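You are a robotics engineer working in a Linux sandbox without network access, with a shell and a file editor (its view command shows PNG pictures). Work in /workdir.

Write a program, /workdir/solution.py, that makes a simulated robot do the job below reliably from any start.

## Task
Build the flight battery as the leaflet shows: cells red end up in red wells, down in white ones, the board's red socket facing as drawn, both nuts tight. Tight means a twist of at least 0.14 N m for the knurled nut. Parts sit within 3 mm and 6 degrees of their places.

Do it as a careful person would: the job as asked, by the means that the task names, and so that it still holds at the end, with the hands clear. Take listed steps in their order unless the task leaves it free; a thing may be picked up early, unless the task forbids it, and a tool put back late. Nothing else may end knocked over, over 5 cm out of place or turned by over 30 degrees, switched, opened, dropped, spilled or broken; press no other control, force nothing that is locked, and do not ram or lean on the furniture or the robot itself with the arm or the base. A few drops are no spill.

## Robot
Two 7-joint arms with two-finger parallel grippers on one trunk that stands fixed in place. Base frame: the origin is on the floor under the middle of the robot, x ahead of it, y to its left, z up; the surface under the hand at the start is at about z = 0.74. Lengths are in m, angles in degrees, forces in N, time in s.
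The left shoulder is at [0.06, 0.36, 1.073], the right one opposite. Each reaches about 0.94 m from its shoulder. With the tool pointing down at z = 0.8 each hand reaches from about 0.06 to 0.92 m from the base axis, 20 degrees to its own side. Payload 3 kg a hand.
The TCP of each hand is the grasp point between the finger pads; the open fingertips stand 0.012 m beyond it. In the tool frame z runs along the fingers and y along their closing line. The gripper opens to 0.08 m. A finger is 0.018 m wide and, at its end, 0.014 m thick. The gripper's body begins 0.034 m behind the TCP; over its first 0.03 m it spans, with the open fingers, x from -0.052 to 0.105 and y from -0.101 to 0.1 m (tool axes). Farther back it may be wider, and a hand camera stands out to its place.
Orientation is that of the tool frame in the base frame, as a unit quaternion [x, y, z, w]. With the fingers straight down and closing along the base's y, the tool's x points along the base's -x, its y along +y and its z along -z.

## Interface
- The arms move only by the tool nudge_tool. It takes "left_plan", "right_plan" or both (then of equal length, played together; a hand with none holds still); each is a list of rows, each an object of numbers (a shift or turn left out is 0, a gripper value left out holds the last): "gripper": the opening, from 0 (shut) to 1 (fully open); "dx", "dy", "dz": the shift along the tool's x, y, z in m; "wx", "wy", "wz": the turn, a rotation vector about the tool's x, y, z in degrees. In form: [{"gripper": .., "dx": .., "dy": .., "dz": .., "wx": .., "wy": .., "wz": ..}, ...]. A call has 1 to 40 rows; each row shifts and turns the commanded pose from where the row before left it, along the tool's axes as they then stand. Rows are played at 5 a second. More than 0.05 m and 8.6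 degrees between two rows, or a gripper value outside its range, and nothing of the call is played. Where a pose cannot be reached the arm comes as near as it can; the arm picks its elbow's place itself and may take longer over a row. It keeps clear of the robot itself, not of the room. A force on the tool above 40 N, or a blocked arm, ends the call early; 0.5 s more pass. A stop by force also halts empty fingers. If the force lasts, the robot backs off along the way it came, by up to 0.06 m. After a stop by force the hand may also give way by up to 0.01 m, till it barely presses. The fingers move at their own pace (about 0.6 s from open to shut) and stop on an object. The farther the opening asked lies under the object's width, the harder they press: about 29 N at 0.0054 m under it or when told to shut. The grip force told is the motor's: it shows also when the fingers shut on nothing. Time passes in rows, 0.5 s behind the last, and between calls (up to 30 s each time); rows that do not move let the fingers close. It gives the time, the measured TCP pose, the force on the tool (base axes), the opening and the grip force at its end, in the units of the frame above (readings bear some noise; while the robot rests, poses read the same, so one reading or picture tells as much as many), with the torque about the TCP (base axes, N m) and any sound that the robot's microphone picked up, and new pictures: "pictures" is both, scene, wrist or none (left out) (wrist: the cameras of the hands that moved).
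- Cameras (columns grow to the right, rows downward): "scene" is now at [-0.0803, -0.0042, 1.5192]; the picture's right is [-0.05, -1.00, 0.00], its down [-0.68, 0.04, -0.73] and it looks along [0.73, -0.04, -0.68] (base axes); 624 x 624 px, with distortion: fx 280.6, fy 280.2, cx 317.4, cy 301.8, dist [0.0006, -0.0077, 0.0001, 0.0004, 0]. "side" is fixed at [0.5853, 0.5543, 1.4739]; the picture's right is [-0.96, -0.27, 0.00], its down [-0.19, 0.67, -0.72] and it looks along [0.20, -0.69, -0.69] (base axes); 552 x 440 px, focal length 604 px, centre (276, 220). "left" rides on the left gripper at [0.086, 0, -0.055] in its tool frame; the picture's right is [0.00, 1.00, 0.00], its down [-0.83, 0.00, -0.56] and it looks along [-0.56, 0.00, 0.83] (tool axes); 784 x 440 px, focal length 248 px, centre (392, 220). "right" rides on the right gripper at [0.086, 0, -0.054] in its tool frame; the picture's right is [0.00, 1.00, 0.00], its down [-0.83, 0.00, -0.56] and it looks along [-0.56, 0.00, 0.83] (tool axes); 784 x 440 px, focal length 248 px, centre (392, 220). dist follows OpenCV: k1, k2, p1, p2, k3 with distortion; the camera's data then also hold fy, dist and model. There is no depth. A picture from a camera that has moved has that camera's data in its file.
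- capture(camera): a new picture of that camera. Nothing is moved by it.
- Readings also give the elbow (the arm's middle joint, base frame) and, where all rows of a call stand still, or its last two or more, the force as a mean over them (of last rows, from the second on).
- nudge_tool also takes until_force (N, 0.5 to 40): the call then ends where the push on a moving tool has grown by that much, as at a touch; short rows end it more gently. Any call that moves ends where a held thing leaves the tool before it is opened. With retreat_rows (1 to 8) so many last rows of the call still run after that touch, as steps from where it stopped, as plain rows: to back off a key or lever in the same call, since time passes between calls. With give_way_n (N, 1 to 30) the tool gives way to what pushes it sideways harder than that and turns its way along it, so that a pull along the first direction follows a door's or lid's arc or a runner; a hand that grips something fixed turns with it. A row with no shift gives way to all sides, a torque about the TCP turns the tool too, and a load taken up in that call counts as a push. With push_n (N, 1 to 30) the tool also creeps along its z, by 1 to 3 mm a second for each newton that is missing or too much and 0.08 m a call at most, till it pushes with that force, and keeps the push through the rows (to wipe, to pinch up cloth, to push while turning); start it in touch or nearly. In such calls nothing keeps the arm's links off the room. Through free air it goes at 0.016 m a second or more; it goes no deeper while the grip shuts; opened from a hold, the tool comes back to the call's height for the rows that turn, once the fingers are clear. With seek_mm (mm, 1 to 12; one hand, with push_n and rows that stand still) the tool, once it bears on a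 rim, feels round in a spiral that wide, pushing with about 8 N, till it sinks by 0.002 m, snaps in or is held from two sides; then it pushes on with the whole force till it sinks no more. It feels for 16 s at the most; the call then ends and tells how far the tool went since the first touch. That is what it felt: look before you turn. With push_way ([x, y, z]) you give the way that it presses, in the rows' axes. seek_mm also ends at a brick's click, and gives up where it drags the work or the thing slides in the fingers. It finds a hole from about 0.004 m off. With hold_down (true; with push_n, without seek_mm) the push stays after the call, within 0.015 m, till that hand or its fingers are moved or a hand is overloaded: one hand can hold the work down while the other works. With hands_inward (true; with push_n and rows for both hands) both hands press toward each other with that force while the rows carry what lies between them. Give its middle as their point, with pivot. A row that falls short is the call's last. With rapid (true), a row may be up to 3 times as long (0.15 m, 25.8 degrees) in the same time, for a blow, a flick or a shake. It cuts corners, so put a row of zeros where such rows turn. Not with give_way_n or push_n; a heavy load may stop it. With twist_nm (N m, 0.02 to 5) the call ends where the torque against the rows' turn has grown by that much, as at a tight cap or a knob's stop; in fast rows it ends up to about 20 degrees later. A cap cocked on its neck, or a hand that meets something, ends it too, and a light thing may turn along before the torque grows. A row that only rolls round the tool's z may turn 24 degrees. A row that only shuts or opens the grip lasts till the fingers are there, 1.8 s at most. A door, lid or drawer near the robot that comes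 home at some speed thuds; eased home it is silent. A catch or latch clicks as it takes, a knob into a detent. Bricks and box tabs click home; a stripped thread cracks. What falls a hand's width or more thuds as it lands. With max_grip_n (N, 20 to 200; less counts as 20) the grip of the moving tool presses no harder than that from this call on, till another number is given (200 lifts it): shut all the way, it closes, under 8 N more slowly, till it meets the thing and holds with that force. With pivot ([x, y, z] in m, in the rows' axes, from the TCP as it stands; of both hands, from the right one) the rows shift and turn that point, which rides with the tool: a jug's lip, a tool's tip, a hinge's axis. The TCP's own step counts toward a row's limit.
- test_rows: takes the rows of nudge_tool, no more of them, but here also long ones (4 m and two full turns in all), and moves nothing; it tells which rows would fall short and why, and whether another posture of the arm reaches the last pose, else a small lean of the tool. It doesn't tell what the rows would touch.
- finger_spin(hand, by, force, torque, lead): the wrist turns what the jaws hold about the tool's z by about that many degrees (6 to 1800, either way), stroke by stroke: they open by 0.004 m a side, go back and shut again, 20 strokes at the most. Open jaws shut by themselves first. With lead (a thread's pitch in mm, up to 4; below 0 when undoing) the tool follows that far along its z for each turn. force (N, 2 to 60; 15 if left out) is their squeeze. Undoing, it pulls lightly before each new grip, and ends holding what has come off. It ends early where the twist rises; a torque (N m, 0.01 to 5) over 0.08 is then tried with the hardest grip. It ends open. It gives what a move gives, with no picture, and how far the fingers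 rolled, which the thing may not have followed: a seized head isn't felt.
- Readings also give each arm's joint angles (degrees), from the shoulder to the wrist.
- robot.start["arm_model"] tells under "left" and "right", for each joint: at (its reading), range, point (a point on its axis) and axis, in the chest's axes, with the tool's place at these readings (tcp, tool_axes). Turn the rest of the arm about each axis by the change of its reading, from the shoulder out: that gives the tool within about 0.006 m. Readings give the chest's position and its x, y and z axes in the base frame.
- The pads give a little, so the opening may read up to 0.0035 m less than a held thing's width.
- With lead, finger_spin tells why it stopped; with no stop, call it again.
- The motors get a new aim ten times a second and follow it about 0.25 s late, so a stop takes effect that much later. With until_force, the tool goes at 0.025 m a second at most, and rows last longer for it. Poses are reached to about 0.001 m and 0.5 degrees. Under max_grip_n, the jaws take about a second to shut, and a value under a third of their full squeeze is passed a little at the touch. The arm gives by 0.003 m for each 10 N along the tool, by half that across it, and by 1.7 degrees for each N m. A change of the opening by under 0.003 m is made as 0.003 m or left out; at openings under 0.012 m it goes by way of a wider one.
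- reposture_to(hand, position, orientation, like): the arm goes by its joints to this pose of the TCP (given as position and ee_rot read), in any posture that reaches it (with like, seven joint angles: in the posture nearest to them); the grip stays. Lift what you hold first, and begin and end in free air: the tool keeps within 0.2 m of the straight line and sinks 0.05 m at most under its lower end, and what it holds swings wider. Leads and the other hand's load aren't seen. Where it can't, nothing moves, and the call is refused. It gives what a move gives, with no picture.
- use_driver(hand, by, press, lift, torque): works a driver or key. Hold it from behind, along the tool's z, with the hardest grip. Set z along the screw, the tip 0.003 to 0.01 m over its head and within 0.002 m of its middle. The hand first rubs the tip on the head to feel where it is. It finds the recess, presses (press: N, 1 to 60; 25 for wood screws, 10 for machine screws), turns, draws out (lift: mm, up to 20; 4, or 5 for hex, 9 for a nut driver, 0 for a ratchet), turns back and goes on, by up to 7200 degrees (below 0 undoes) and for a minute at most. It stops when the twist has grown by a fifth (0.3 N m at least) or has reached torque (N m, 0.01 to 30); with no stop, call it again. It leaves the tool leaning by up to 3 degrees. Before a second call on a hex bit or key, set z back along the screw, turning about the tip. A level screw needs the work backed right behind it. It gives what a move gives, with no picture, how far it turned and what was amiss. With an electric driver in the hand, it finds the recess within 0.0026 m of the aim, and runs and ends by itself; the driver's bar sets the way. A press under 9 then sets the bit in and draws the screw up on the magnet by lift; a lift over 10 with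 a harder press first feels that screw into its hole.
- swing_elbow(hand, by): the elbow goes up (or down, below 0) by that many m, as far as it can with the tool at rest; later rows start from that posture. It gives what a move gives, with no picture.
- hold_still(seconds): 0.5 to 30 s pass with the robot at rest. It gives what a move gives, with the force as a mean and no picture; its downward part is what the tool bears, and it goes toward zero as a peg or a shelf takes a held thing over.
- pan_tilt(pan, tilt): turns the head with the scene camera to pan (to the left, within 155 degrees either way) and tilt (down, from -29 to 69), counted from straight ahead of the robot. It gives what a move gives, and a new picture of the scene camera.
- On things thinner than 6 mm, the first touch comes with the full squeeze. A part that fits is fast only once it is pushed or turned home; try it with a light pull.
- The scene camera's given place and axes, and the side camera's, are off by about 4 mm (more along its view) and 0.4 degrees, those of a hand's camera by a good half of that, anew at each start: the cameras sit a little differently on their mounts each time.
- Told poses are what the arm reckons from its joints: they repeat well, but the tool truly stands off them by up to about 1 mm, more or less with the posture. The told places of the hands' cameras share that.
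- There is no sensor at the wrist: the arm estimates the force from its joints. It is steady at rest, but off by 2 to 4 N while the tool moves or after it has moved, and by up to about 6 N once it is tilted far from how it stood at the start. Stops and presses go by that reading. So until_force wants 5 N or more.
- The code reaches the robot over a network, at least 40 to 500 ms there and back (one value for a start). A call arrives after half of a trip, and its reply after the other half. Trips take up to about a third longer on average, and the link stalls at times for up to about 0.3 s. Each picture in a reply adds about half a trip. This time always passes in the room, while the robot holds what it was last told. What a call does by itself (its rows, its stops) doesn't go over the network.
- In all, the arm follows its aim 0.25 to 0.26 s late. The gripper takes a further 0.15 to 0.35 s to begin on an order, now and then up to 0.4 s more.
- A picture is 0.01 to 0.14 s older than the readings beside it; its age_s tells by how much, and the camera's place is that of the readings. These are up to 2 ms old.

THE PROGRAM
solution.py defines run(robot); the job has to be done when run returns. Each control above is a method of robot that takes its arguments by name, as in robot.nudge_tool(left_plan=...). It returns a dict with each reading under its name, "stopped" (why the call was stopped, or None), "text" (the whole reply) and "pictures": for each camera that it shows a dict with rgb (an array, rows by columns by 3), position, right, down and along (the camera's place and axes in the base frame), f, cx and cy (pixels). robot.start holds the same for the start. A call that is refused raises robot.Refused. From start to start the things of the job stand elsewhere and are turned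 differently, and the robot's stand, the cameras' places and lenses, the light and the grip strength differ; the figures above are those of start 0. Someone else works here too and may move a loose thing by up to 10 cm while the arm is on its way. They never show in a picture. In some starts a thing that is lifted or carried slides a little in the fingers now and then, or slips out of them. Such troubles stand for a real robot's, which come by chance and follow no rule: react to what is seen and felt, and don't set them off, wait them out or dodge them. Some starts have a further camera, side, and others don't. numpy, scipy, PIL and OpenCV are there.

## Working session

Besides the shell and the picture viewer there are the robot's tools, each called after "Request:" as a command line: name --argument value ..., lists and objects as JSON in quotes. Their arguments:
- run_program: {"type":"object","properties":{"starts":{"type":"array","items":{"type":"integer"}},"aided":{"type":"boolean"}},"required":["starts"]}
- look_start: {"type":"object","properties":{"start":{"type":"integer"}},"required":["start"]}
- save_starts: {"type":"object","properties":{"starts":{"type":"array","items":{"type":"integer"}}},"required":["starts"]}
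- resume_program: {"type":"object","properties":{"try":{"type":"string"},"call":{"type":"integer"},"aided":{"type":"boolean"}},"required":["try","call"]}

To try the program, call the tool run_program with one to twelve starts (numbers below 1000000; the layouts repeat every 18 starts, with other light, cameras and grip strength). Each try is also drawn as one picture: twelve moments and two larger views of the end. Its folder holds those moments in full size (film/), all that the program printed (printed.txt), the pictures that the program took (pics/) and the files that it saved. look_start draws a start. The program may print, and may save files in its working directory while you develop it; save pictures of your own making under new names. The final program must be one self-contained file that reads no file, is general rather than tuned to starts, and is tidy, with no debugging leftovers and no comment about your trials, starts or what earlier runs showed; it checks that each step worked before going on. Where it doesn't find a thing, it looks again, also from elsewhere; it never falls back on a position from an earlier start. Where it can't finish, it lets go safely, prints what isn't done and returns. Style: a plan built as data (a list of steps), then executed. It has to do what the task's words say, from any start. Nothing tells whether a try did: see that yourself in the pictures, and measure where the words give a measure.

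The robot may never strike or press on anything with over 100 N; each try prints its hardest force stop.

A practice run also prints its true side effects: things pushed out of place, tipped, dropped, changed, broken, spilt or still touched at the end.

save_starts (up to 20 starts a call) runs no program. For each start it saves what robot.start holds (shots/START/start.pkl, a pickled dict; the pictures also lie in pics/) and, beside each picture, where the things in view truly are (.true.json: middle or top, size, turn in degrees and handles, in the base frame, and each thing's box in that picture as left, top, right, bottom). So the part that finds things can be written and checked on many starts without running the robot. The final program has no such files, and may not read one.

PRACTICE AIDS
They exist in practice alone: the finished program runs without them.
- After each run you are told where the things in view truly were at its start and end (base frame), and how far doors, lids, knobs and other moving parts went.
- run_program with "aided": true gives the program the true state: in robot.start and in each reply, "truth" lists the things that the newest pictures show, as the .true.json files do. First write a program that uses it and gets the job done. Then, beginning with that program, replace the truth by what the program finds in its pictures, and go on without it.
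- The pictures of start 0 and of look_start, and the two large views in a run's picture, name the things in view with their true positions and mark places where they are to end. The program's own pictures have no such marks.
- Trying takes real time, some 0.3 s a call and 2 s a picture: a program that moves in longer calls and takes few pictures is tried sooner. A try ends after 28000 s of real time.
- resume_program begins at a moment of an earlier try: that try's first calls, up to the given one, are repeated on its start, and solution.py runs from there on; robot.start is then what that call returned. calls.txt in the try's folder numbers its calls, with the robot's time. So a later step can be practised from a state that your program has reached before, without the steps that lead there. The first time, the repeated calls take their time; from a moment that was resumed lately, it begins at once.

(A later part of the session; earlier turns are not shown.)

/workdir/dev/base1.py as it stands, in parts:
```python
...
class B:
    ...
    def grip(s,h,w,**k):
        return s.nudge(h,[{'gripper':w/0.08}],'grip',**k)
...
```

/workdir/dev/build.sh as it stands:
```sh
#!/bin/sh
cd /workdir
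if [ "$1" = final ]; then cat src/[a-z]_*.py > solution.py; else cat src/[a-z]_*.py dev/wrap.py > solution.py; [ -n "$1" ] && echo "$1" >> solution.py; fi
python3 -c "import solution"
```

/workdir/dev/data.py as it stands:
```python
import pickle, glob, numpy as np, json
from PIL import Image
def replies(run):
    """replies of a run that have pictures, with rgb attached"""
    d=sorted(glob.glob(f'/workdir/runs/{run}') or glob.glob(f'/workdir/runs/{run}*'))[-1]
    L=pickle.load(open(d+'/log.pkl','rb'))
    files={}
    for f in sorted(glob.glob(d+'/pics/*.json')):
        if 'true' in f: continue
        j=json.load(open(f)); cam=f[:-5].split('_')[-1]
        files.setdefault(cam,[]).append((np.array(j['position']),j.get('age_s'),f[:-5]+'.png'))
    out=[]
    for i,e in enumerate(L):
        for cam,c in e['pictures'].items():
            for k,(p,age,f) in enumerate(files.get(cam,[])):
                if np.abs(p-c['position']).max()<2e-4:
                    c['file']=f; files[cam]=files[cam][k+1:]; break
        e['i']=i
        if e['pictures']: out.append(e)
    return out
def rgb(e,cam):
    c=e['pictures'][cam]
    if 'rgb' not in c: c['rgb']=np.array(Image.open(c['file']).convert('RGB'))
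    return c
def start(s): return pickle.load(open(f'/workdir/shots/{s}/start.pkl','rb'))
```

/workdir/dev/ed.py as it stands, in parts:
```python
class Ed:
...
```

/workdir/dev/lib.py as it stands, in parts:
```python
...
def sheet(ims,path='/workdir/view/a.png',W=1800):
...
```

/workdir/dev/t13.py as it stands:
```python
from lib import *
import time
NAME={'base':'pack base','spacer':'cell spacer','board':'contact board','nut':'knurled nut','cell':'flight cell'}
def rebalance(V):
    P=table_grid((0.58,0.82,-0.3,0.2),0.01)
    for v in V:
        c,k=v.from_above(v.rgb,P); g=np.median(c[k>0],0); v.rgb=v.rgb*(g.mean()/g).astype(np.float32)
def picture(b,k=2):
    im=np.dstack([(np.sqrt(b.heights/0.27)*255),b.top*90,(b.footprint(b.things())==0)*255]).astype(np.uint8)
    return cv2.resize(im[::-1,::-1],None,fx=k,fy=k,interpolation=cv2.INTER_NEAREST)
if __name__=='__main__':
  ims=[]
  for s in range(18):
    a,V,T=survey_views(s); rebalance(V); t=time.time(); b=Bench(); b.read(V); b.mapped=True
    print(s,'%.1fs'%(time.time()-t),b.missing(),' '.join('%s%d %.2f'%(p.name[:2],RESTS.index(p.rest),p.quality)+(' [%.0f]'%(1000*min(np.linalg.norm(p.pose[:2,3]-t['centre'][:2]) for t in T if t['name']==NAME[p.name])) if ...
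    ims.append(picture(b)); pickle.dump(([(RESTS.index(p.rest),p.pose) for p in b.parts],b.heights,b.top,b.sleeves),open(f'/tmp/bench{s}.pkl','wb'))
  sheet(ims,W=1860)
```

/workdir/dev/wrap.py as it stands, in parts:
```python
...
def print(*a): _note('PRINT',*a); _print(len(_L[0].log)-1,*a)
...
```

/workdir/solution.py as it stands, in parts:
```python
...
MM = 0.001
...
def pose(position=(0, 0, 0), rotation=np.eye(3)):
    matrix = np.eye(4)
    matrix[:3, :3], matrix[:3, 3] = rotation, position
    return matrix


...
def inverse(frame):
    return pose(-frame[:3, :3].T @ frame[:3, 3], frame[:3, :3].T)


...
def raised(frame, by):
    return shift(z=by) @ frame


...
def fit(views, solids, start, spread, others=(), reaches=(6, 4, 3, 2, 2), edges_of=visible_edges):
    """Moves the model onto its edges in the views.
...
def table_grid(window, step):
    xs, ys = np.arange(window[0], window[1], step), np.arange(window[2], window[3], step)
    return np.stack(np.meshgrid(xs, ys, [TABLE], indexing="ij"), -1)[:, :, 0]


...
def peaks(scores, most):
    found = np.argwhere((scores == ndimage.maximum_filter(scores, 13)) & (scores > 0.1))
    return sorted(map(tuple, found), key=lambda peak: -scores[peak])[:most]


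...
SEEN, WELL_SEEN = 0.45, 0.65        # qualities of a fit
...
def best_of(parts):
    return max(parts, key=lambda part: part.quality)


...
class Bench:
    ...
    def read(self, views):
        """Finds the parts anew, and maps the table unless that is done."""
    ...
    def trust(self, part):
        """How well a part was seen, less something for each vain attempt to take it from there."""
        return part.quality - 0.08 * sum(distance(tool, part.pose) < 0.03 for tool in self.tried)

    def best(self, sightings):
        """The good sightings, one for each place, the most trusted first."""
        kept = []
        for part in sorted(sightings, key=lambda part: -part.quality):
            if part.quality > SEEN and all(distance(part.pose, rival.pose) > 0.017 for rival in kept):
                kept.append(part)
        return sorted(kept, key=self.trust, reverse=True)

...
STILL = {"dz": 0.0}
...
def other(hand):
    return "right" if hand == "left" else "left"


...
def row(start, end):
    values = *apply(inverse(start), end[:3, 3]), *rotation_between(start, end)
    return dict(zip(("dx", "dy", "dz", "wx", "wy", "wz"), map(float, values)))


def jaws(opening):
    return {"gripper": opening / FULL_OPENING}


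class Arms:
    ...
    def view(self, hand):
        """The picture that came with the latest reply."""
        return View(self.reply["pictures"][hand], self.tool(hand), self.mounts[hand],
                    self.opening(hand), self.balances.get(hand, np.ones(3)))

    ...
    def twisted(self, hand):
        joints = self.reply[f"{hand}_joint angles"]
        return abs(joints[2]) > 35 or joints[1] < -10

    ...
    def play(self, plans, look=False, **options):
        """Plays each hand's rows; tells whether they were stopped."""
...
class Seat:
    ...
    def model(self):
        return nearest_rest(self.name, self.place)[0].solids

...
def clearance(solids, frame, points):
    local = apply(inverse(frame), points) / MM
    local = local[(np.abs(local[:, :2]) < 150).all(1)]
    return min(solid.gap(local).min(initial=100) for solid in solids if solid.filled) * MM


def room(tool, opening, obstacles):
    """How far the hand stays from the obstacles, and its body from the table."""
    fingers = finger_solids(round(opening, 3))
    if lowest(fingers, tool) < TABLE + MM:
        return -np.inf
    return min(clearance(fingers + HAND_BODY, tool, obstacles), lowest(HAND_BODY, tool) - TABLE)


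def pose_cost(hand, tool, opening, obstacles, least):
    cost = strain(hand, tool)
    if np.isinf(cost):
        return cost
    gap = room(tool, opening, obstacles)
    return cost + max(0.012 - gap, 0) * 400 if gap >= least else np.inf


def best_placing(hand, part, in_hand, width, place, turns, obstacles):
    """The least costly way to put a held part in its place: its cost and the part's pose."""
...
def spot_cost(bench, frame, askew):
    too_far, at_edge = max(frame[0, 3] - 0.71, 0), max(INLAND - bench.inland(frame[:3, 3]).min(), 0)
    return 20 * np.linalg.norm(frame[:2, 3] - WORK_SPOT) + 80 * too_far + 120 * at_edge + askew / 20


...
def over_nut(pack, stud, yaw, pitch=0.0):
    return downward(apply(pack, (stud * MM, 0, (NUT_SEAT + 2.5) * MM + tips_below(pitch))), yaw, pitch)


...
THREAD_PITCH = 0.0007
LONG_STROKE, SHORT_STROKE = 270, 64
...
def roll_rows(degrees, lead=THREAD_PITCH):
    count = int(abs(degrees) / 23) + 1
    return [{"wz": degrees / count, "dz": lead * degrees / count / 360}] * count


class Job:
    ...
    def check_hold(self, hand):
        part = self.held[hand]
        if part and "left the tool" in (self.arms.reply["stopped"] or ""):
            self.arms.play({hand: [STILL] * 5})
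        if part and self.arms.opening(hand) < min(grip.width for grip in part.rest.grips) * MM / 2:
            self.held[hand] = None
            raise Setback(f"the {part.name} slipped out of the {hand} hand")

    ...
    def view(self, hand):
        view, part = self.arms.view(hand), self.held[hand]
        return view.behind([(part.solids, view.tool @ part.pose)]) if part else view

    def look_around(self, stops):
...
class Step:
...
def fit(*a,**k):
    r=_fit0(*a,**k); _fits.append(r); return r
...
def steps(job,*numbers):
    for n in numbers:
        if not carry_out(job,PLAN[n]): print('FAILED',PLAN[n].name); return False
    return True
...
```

View /workdir/view/a.png

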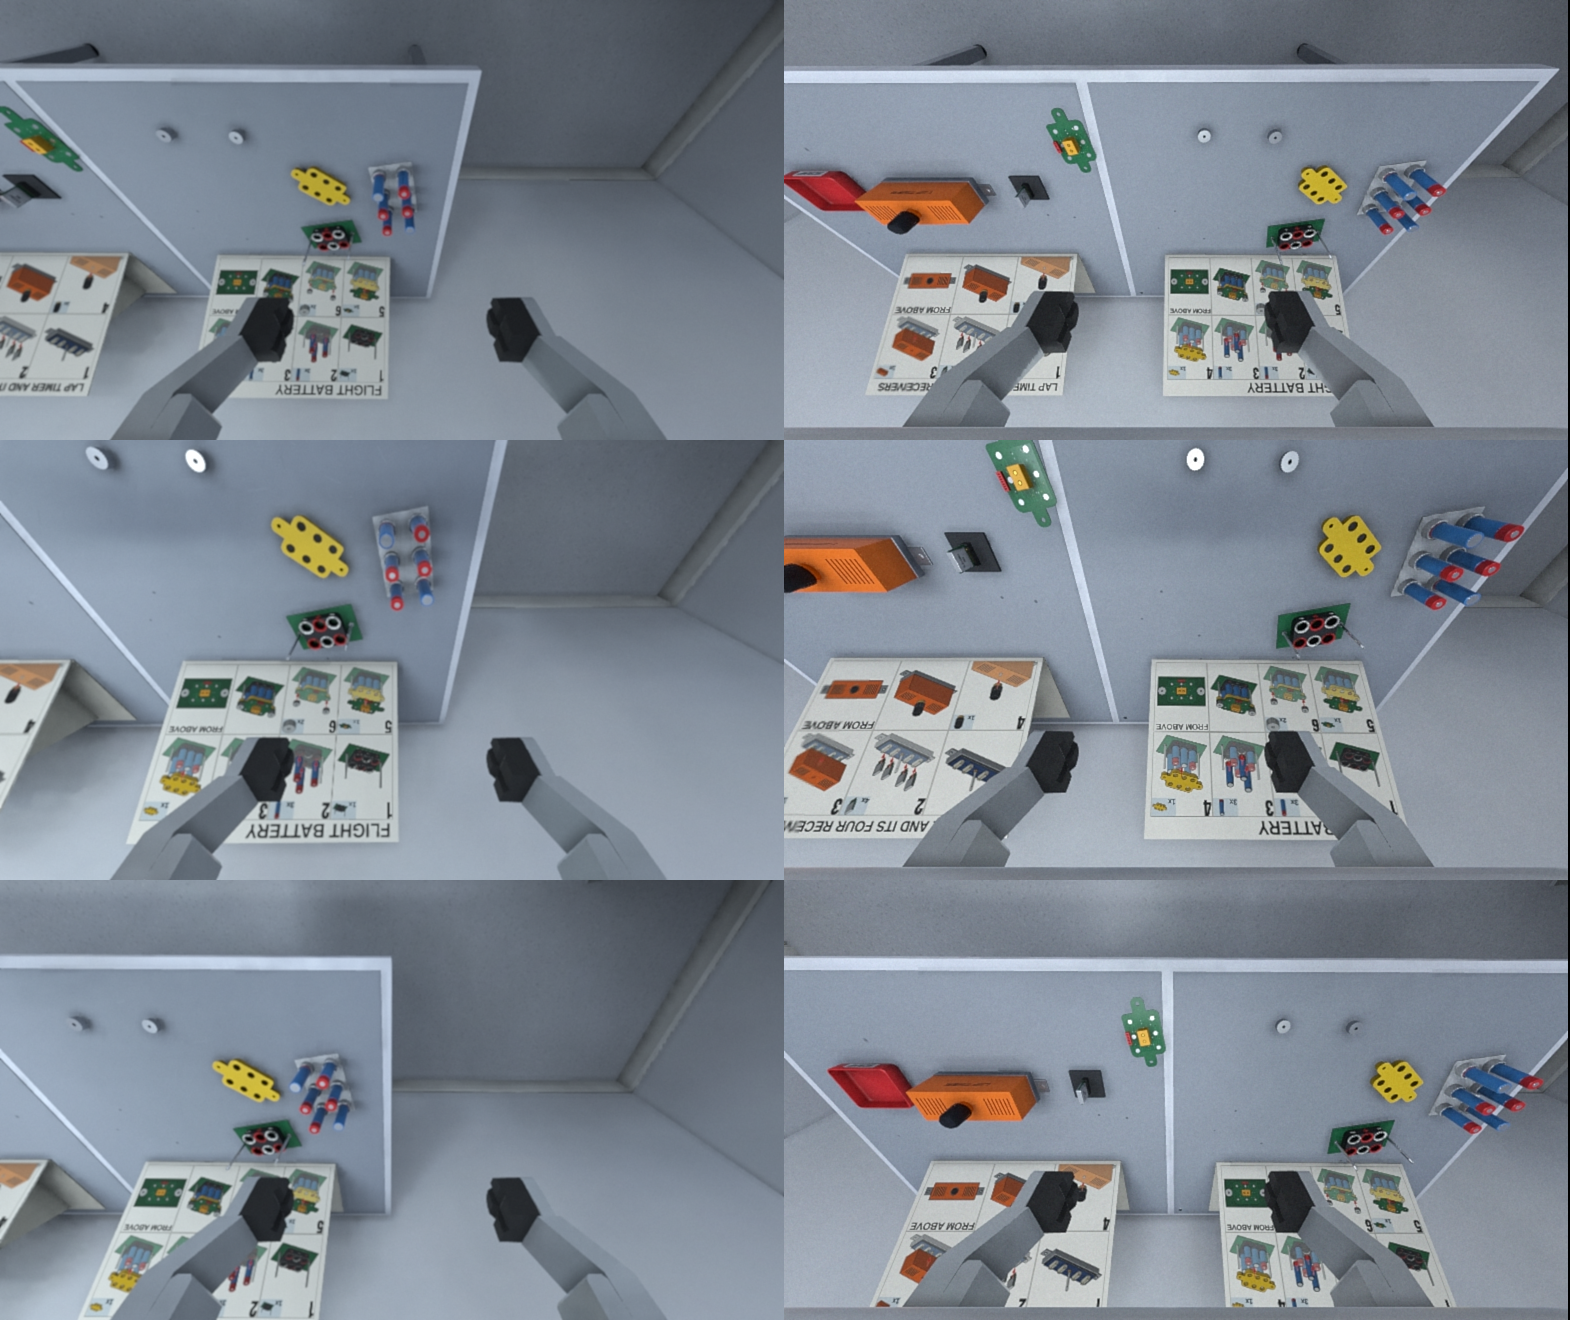

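```bash
cd /workdir/dev; cat > t64.py <<'EOF'
import glob,cv2,numpy as np
from PIL import Image
from lib import sheet
load=lambda f: np.array(Image.open(f).convert('RGB'))
ref=load('/workdir/runs/037_start139/pics/002_right.png')
src=np.float32([(1409-784,837-440),(1145-784,838-440),(1150-784,660-440),(1362-784,662-440)]); W,H=600,440
M0=cv2.getPerspectiveTransform(src,np.float32([(0,0),(W,0),(W,H),(0,H)]))
R=cv2.warpPerspective(ref,M0,(W,H),flags=cv2.INTER_CUBIC)
sift=cv2.SIFT_create(); k0,d0=sift.detectAndCompute(R,None); out={}
for d in sorted(glob.glob('/workdir/runs/03[0-7]_*')):
    s=int(d.split('start')[-1])%18
    for f in glob.glob(d+'/pics/00[23]_[lr]*.png'):
        im=load(f); k,de=sift.detectAndCompute(im,None)
        m=[a for a,b in cv2.BFMatcher().knnMatch(d0,de,2) if a.distance<0.8*b.distance]
        if len(m)<15: continue
        Hm,inl=cv2.findHomography(np.float32([k[a.trainIdx].pt for a in m]),np.float32([k0[a.queryIdx].pt for a in m]),cv2.RANSAC,5)
        if Hm is None: continue
        w=cv2.warpPerspective(im,Hm,(W,H),flags=cv2.INTER_CUBIC)
        dark=(cv2.blur(w.max(2),(25,25))<50)[250:].mean()+(cv2.blur(w.max(2),(25,25))<50)[:250,:150].mean()
        sc=inl.sum()*(1-20*dark)
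        if inl.sum()>14 and (s not in out or sc>out[s][0]): out[s]=(sc,w)
ims=[]
for s in sorted(out):
    w=out[s][1]; t=np.hstack([w[60:240,0:150],w[250:430,0:150],w[250:430,450:600]]).copy(); cv2.putText(t,str(s),(60,20),0,0.7,(255,0,0),2); ims.append(t)
print(sorted(out)); sheet(ims,W=1800)
EOF
python3 t64.py
```

```text
[0, 1, 2, 3, 4, 5, 6, 7, 8, 9, 10, 11, 12, 13, 14, 15, 16, 17]
```

View /workdir/view/a.png

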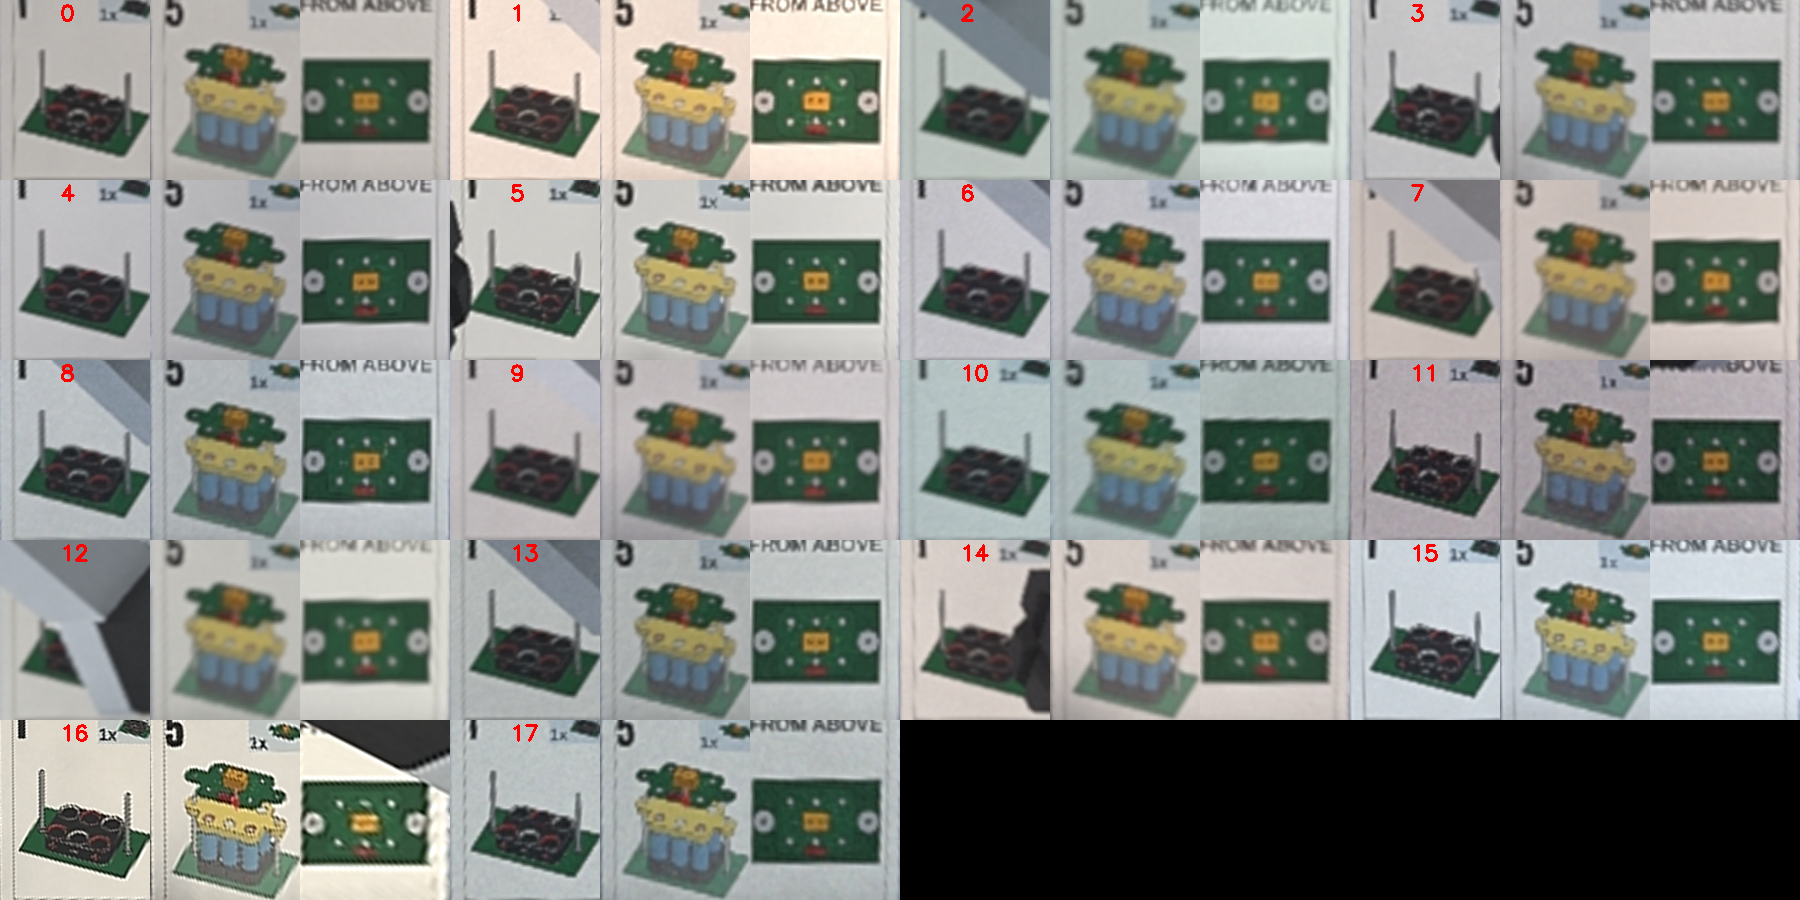

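```bash
cd /workdir/dev; cat ed.py; cp -r ../src /tmp/src_before_tidy; python3 - <<'EOF'
from ed import Ed
c=Ed('c')
c('''    offsets = steps[best + 2] + (0.25 * (before - after) / np.minimum(before - 2 * peak + after, -1e-6)).clip(-1, 1)
    showed = (peak > np.where(np.isin(colours, ("white", "black")), 25, 10)) & (peak >= np.maximum(before, after) * 0.97)
    return normals, offsets, showed
''','''    bend = np.minimum(before - 2 * peak + after, -1e-6)
    offsets = steps[best + 2] + (0.25 * (before - after) / bend).clip(-1, 1)
    faintest = np.where(np.isin(colours, ("white", "black")), 25, 10)
    return normals, offsets, (peak > faintest) & (peak >= np.maximum(before, after) * 0.97)
''')
c('''class Fit:
    pose''','''class Fit:
    """Where a model came to lie on the pictures."""
    pose''')
c('''def table_grid(window, step):
''','''def table_grid(window, step):
    """Points on the table within a window, which is given as least and most x, then least and most y."""
''')
c('''def peaks(scores, most):
''','''def peaks(scores, most):
    """The indices of the highest local maxima."""
''')
d=Ed('d')
d('''class Part:
    rest''','''class Part:
    """A part of the kit, as it was last seen."""
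    rest''')
d('''        """The pack as the views show it: at its place, else farther off, and by its plate if something covers it."""''',
  '''        """The pack as the views show it: at its place, else farther off, and by its plate if it is covered."""''')
d('''        taken = [(seat.solids, self.pack.pose) for seat in self.built] if name == "cell" and self.mapped else others
''','''        taken = self.built_in(self.built) if name == "cell" and self.mapped else others
''')
d('''        if self.mapped and name != "base" and sum(self.trust(part) > WELL_SEEN for part in self.best(found)) < wanted:
''','''        trusted = sum(self.trust(part) > WELL_SEEN for part in self.best(found))
        if self.mapped and name != "base" and trusted < wanted:
''')
d('''                screwed_on = [(seat.solids, self.pack.pose) for seat in self.built if seat.thread]
''','''                screwed_on = self.built_in(seat for seat in self.built if seat.thread)
''')
d('''    def obstacles(self, *but):''','''    def built_in(self, seats):
        """The models of the parts on these seats, with the pack's pose."""
        return [(seat.solids, self.pack.pose) for seat in seats]

    def obstacles(self, *but):''')
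d('''        """Takes what covers the table for the holder if cells stand on it, else for a heap as steep as a leaflet."""''',
  '''        """Finds the table's edges and the heights of what covers it.

        That is the holder where cells stand; anything else is taken for a heap as steep as a leaflet.
        """''')
e=Ed('e')
e('''            eye = pose(picture["position"], np.column_stack([picture[axis] for axis in ("right", "down", "along")]))
            self.mounts[hand] = inverse(self.tool(hand)) @ eye
''','''            axes = np.column_stack([picture[axis] for axis in ("right", "down", "along")])
            self.mounts[hand] = inverse(self.tool(hand)) @ pose(picture["position"], axes)
''')
e('''def row(start, end):
''','''def row(start, end):
    """The row of nudge_tool that leads from one pose to the next."""
''')
e('''    def twisted(self, hand):
''','''    def twisted(self, hand):
        """Whether the arm has worked itself into an awkward posture."""
''')
f=Ed('f')
f('''class Grasp:
    hand''','''class Grasp:
    """A grip on a certain part, by a certain hand at a certain angle."""
    hand''')
f('''                    cost += 50 * changes or min(best_placing(grasp.hand, part, grasp.in_hand, grasp.grip.width * MM,
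                                                             place, turns, obstacles)[0], MAKESHIFT)
''','''                    cost += HANDOVER * changes or min(MAKESHIFT, best_placing(
                        grasp.hand, part, grasp.in_hand, grasp.grip.width * MM, place, turns, obstacles)[0])
''')
f('''MAKESHIFT = 200 ''','''HANDOVER = 50               # the cost of having to pass a cell to the other hand
MAKESHIFT = 200 ''')
f('''        tools = [over_nut(pack, stud, yaw, -45)] + [over_nut(pack, stud, middle + by) for by in (-120, -40, 40, 120)]
''','''        tools = [over_nut(pack, stud, middle + by) for by in (-120, -40, 40, 120)]
        tools.append(over_nut(pack, stud, yaw, -45))
''')
f('''        cost = pose_cost(giver, giving, 0.04, obstacles, 0.015) + pose_cost(other(giver), taking, 0.04, obstacles, 0.015)
''','''        cost = sum(pose_cost(hand, tool, 0.04, obstacles, 0.015)
                   for hand, tool in ((giver, giving), (other(giver), taking)))
''')
f('''def clearance(solids, frame, points):
''','''def clearance(solids, frame, points):
    """How near the points come to a model."""
''')
f('''def pose_cost(hand, tool, opening, obstacles, least):
''','''def pose_cost(hand, tool, opening, obstacles, least):
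    """How hard and how cramped a pose is; infinite if it is out of reach or leaves less than the least room."""
''')
f('''def spot_cost(bench, frame, askew):
''','''def spot_cost(bench, frame, askew):
    """How ill a place on the table is suited to work there."""
''')
f('''def over_nut(pack, stud, yaw, pitch=0.0):
''','''def over_nut(pack, stud, yaw, pitch=0.0):
    """The tool's pose with the fingers around the nut on this stud, just clear of the board."""
''')
g=Ed('g')
g('''        seen = best_of(fit([self.view(hand)], seat.model, raised(place, -depth * MM), (0.6, 0.6, 1, 1, 1, 1), others)
                       for depth in np.arange(0, seat.thread + 1, 2))
''','''        starts = [raised(place, -depth * MM) for depth in np.arange(0, seat.thread + 1, 2)]
        seen = best_of(fit([self.view(hand)], seat.model, at, (0.6, 0.6, 1, 1, 1, 1), others) for at in starts)
''')
g('''            self.arms.play({hand: [*roll_rows(LONG_STROKE), STILL, jaws(0.03), *roll_rows(-LONG_STROKE, 0)]}, look=True)
''','''            rows = [*roll_rows(LONG_STROKE), STILL, jaws(0.03), *roll_rows(-LONG_STROKE, 0)]
            self.arms.play({hand: rows}, look=True)
''')
g('''def roll_rows(degrees, lead=THREAD_PITCH):
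''','''def roll_rows(degrees, lead=THREAD_PITCH):
    """Rows that roll the tool about its fingers and let it follow the thread."""
''')
g('''    def check_hold(self, hand):
''','''    def check_hold(self, hand):
        """Makes sure that the hand still has its part."""
''')
g('''    def look_around(self, stops):
''','''    def look_around(self, stops):
        """Views from both hands at these stops, each given as the left hand's x, y, z and pitch."""
''')
h=Ed('h')
h('''class Step:
    name''','''class Step:
    """One step of the plan: an action of the job, with its arguments."""
    name''')
h('''    Step("board", Job''','''    # Unturned, the board has its red socket over the row with two red wells, as the leaflet draws it.
    Step("board", Job''')
h('''    Step("turn nut 1 down''','''    # Nut 1 is tightened last, so that the board is not drawn askew.
    Step("turn nut 1 down''')
EOF
./build.sh final; awk 'length>115{print FILENAME": "FNR": "length}' ../src/*.py; python3 -m pyflakes ../solution.py 2>&1 | head; python3 - <<'EOF'
import ast,re
s=open('/workdir/solution.py').read(); t=ast.parse(s)
names=[n.name for n in ast.walk(t) if isinstance(n,(ast.FunctionDef,ast.ClassDef))]
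for n in t.body:
    if isinstance(n,ast.Assign):
        for x in ast.walk(n.targets[0]):
            if isinstance(x,ast.Name): names.append(x.id)
print('unused',[n for n in set(names) if len(re.findall(r'\b%s\b'%n,s))<2])
for f in ast.walk(t):
    if isinstance(f,ast.FunctionDef):
        used={x.id for x in ast.walk(f) if isinstance(x,ast.Name) and isinstance(x.ctx,ast.Load)}
        st={x.id for x in ast.walk(f) if isinstance(x,ast.Name) and isinstance(x.ctx,ast.Store)}|{a.arg for a in f.args.args}
        u=st-used-{'_','self'}
        if u: print(f.name,u)
EOF
```

```text
class Ed:
    def __init__(s,name):
        import glob
        s.p=glob.glob('/workdir/src/%s_*.py'%name)[0] if len(name)==1 else name; s.s=open(s.p).read()
    def __call__(s,a,b):
        assert s.s.count(a)==1,(s.s.count(a),a)
        s.s=s.s.replace(a,b); open(s.p,'w').write(s.s); return s
python3.13: No module named pyflakes
unused ['run']
```

```bash
cd /workdir/dev; timeout 550 python3 t13.py 2>&1 | tail -22 | cut -c1-200; ./build.sh final; grep -n "truth\|_note\|open(" ../solution.py
```

```text
0 4.9s [] ba0 0.91 ce1 0.78 ce1 0.76 ce2 0.75 ce1 0.75 ce1 0.74 ce2 0.72 sp4 0.83 bo5 0.92 nu6 1.00 nu6 1.00
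1 4.7s [] ba0 0.92 [1] ce1 0.91 [3] ce1 0.79 [2] ce2 0.78 [2] ce2 0.77 [1] ce1 0.74 [0] ce1 0.70 [1] sp4 0.93 [1] bo5 0.83 [1] nu6 1.00 [1] nu6 1.00 [1]
2 4.1s [] ba0 0.88 [1] ce1 0.80 [0] ce1 0.77 [1] ce1 0.74 [1] ce1 0.73 [2] ce2 0.69 [2] ce2 0.69 [4] sp4 0.85 [1] bo5 0.91 [1] nu6 1.00 [2] nu6 0.98 [0]
3 4.2s [] ba0 0.84 [1] ce1 0.90 [4] ce1 0.79 [2] ce1 0.76 [2] ce2 0.73 [1] ce1 0.72 [2] ce2 0.61 [1] sp4 0.85 [1] bo5 0.79 [1] nu6 1.00 [0] nu6 1.00 [1]
4 4.1s [] ba0 0.94 [0] ce1 0.78 [1] ce1 0.78 [0] ce2 0.75 [1] ce2 0.73 [1] ce1 0.73 [1] ce1 0.72 [1] sp4 0.90 [1] bo5 0.87 [1] nu6 1.00 [1] nu6 1.00 [1]
5 3.9s [] ba0 0.90 [1] ce1 0.80 [1] ce1 0.76 [1] ce1 0.75 [1] ce2 0.73 [0] ce1 0.68 [0] ce2 0.64 [2] sp4 0.97 [0] bo5 0.90 [1] nu6 1.00 [2] nu6 1.00 [2]
6 3.9s [] ba0 0.92 ce1 0.75 ce1 0.71 ce2 0.70 ce1 0.68 ce1 0.68 ce2 0.66 sp4 0.82 bo5 0.83 nu6 1.00 nu6 1.00
7 4.3s [] ba0 0.92 ce2 0.77 ce1 0.74 ce2 0.73 ce1 0.72 ce1 0.72 ce1 0.70 sp4 0.86 bo5 0.91 nu6 1.00 nu6 1.00
8 4.2s [] ba0 0.91 ce1 0.77 ce2 0.76 ce1 0.70 ce2 0.69 ce1 0.65 ce1 0.63 sp4 0.91 bo5 0.78 nu6 1.00 nu6 1.00
9 4.1s [] ba0 0.96 ce2 0.81 ce1 0.79 ce2 0.77 ce1 0.76 ce1 0.75 ce1 0.74 sp4 0.77 bo5 0.88 nu6 1.00 nu6 1.00
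10 3.9s [] ba0 0.75 [2] ce1 0.79 [1] ce1 0.74 [1] ce1 0.71 [1] ce1 0.70 [2] ce2 0.66 [1] ce2 0.52 [3] sp4 0.74 [2] bo5 0.87 [1] nu6 1.00 [1] nu6 1.00 [1]
11 4.0s [] ba0 0.92 ce1 0.75 ce1 0.70 ce2 0.66 ce1 0.64 ce1 0.60 ce2 0.50 sp4 0.79 bo5 0.90 nu6 1.00 nu6 1.00
12 4.8s [] ba0 0.98 [2] ce1 0.79 [2] ce1 0.78 [2] ce2 0.75 [2] ce2 0.74 [1] ce1 0.72 [2] ce1 0.71 [2] sp4 0.87 [2] bo5 0.86 [3] nu6 1.00 [1] nu6 1.00 [1]
13 4.6s [] ba0 0.95 ce1 0.76 ce2 0.72 ce1 0.71 ce2 0.70 ce1 0.68 ce1 0.65 sp4 0.92 bo5 0.96 nu6 1.00 nu6 1.00
14 4.3s [] ba0 0.91 ce2 0.79 ce1 0.78 ce1 0.72 ce1 0.72 ce1 0.69 ce2 0.67 sp4 0.73 bo5 0.80 nu6 1.00 nu6 1.00
15 4.7s [] ba0 0.90 ce1 0.79 ce2 0.66 ce1 0.64 ce1 0.63 ce1 0.58 ce2 0.53 sp4 0.92 bo5 0.92 nu6 1.00 nu6 1.00
16 4.6s [] ba0 0.95 [1] ce1 0.78 [1] ce1 0.76 [1] ce2 0.71 [1] ce1 0.71 [1] ce1 0.66 [0] ce2 0.64 [1] sp4 0.76 [0] bo5 0.91 [0] nu6 1.00 [0] nu6 1.00 [1]
17 4.3s [] ba0 0.97 [2] ce1 0.87 [2] ce1 0.81 [2] ce1 0.78 [2] ce2 0.78 [2] ce1 0.70 [3] ce2 0.68 [4] sp4 0.96 [2] bo5 0.93 [2] nu6 1.00 [2] nu6 0.98 [2]
```

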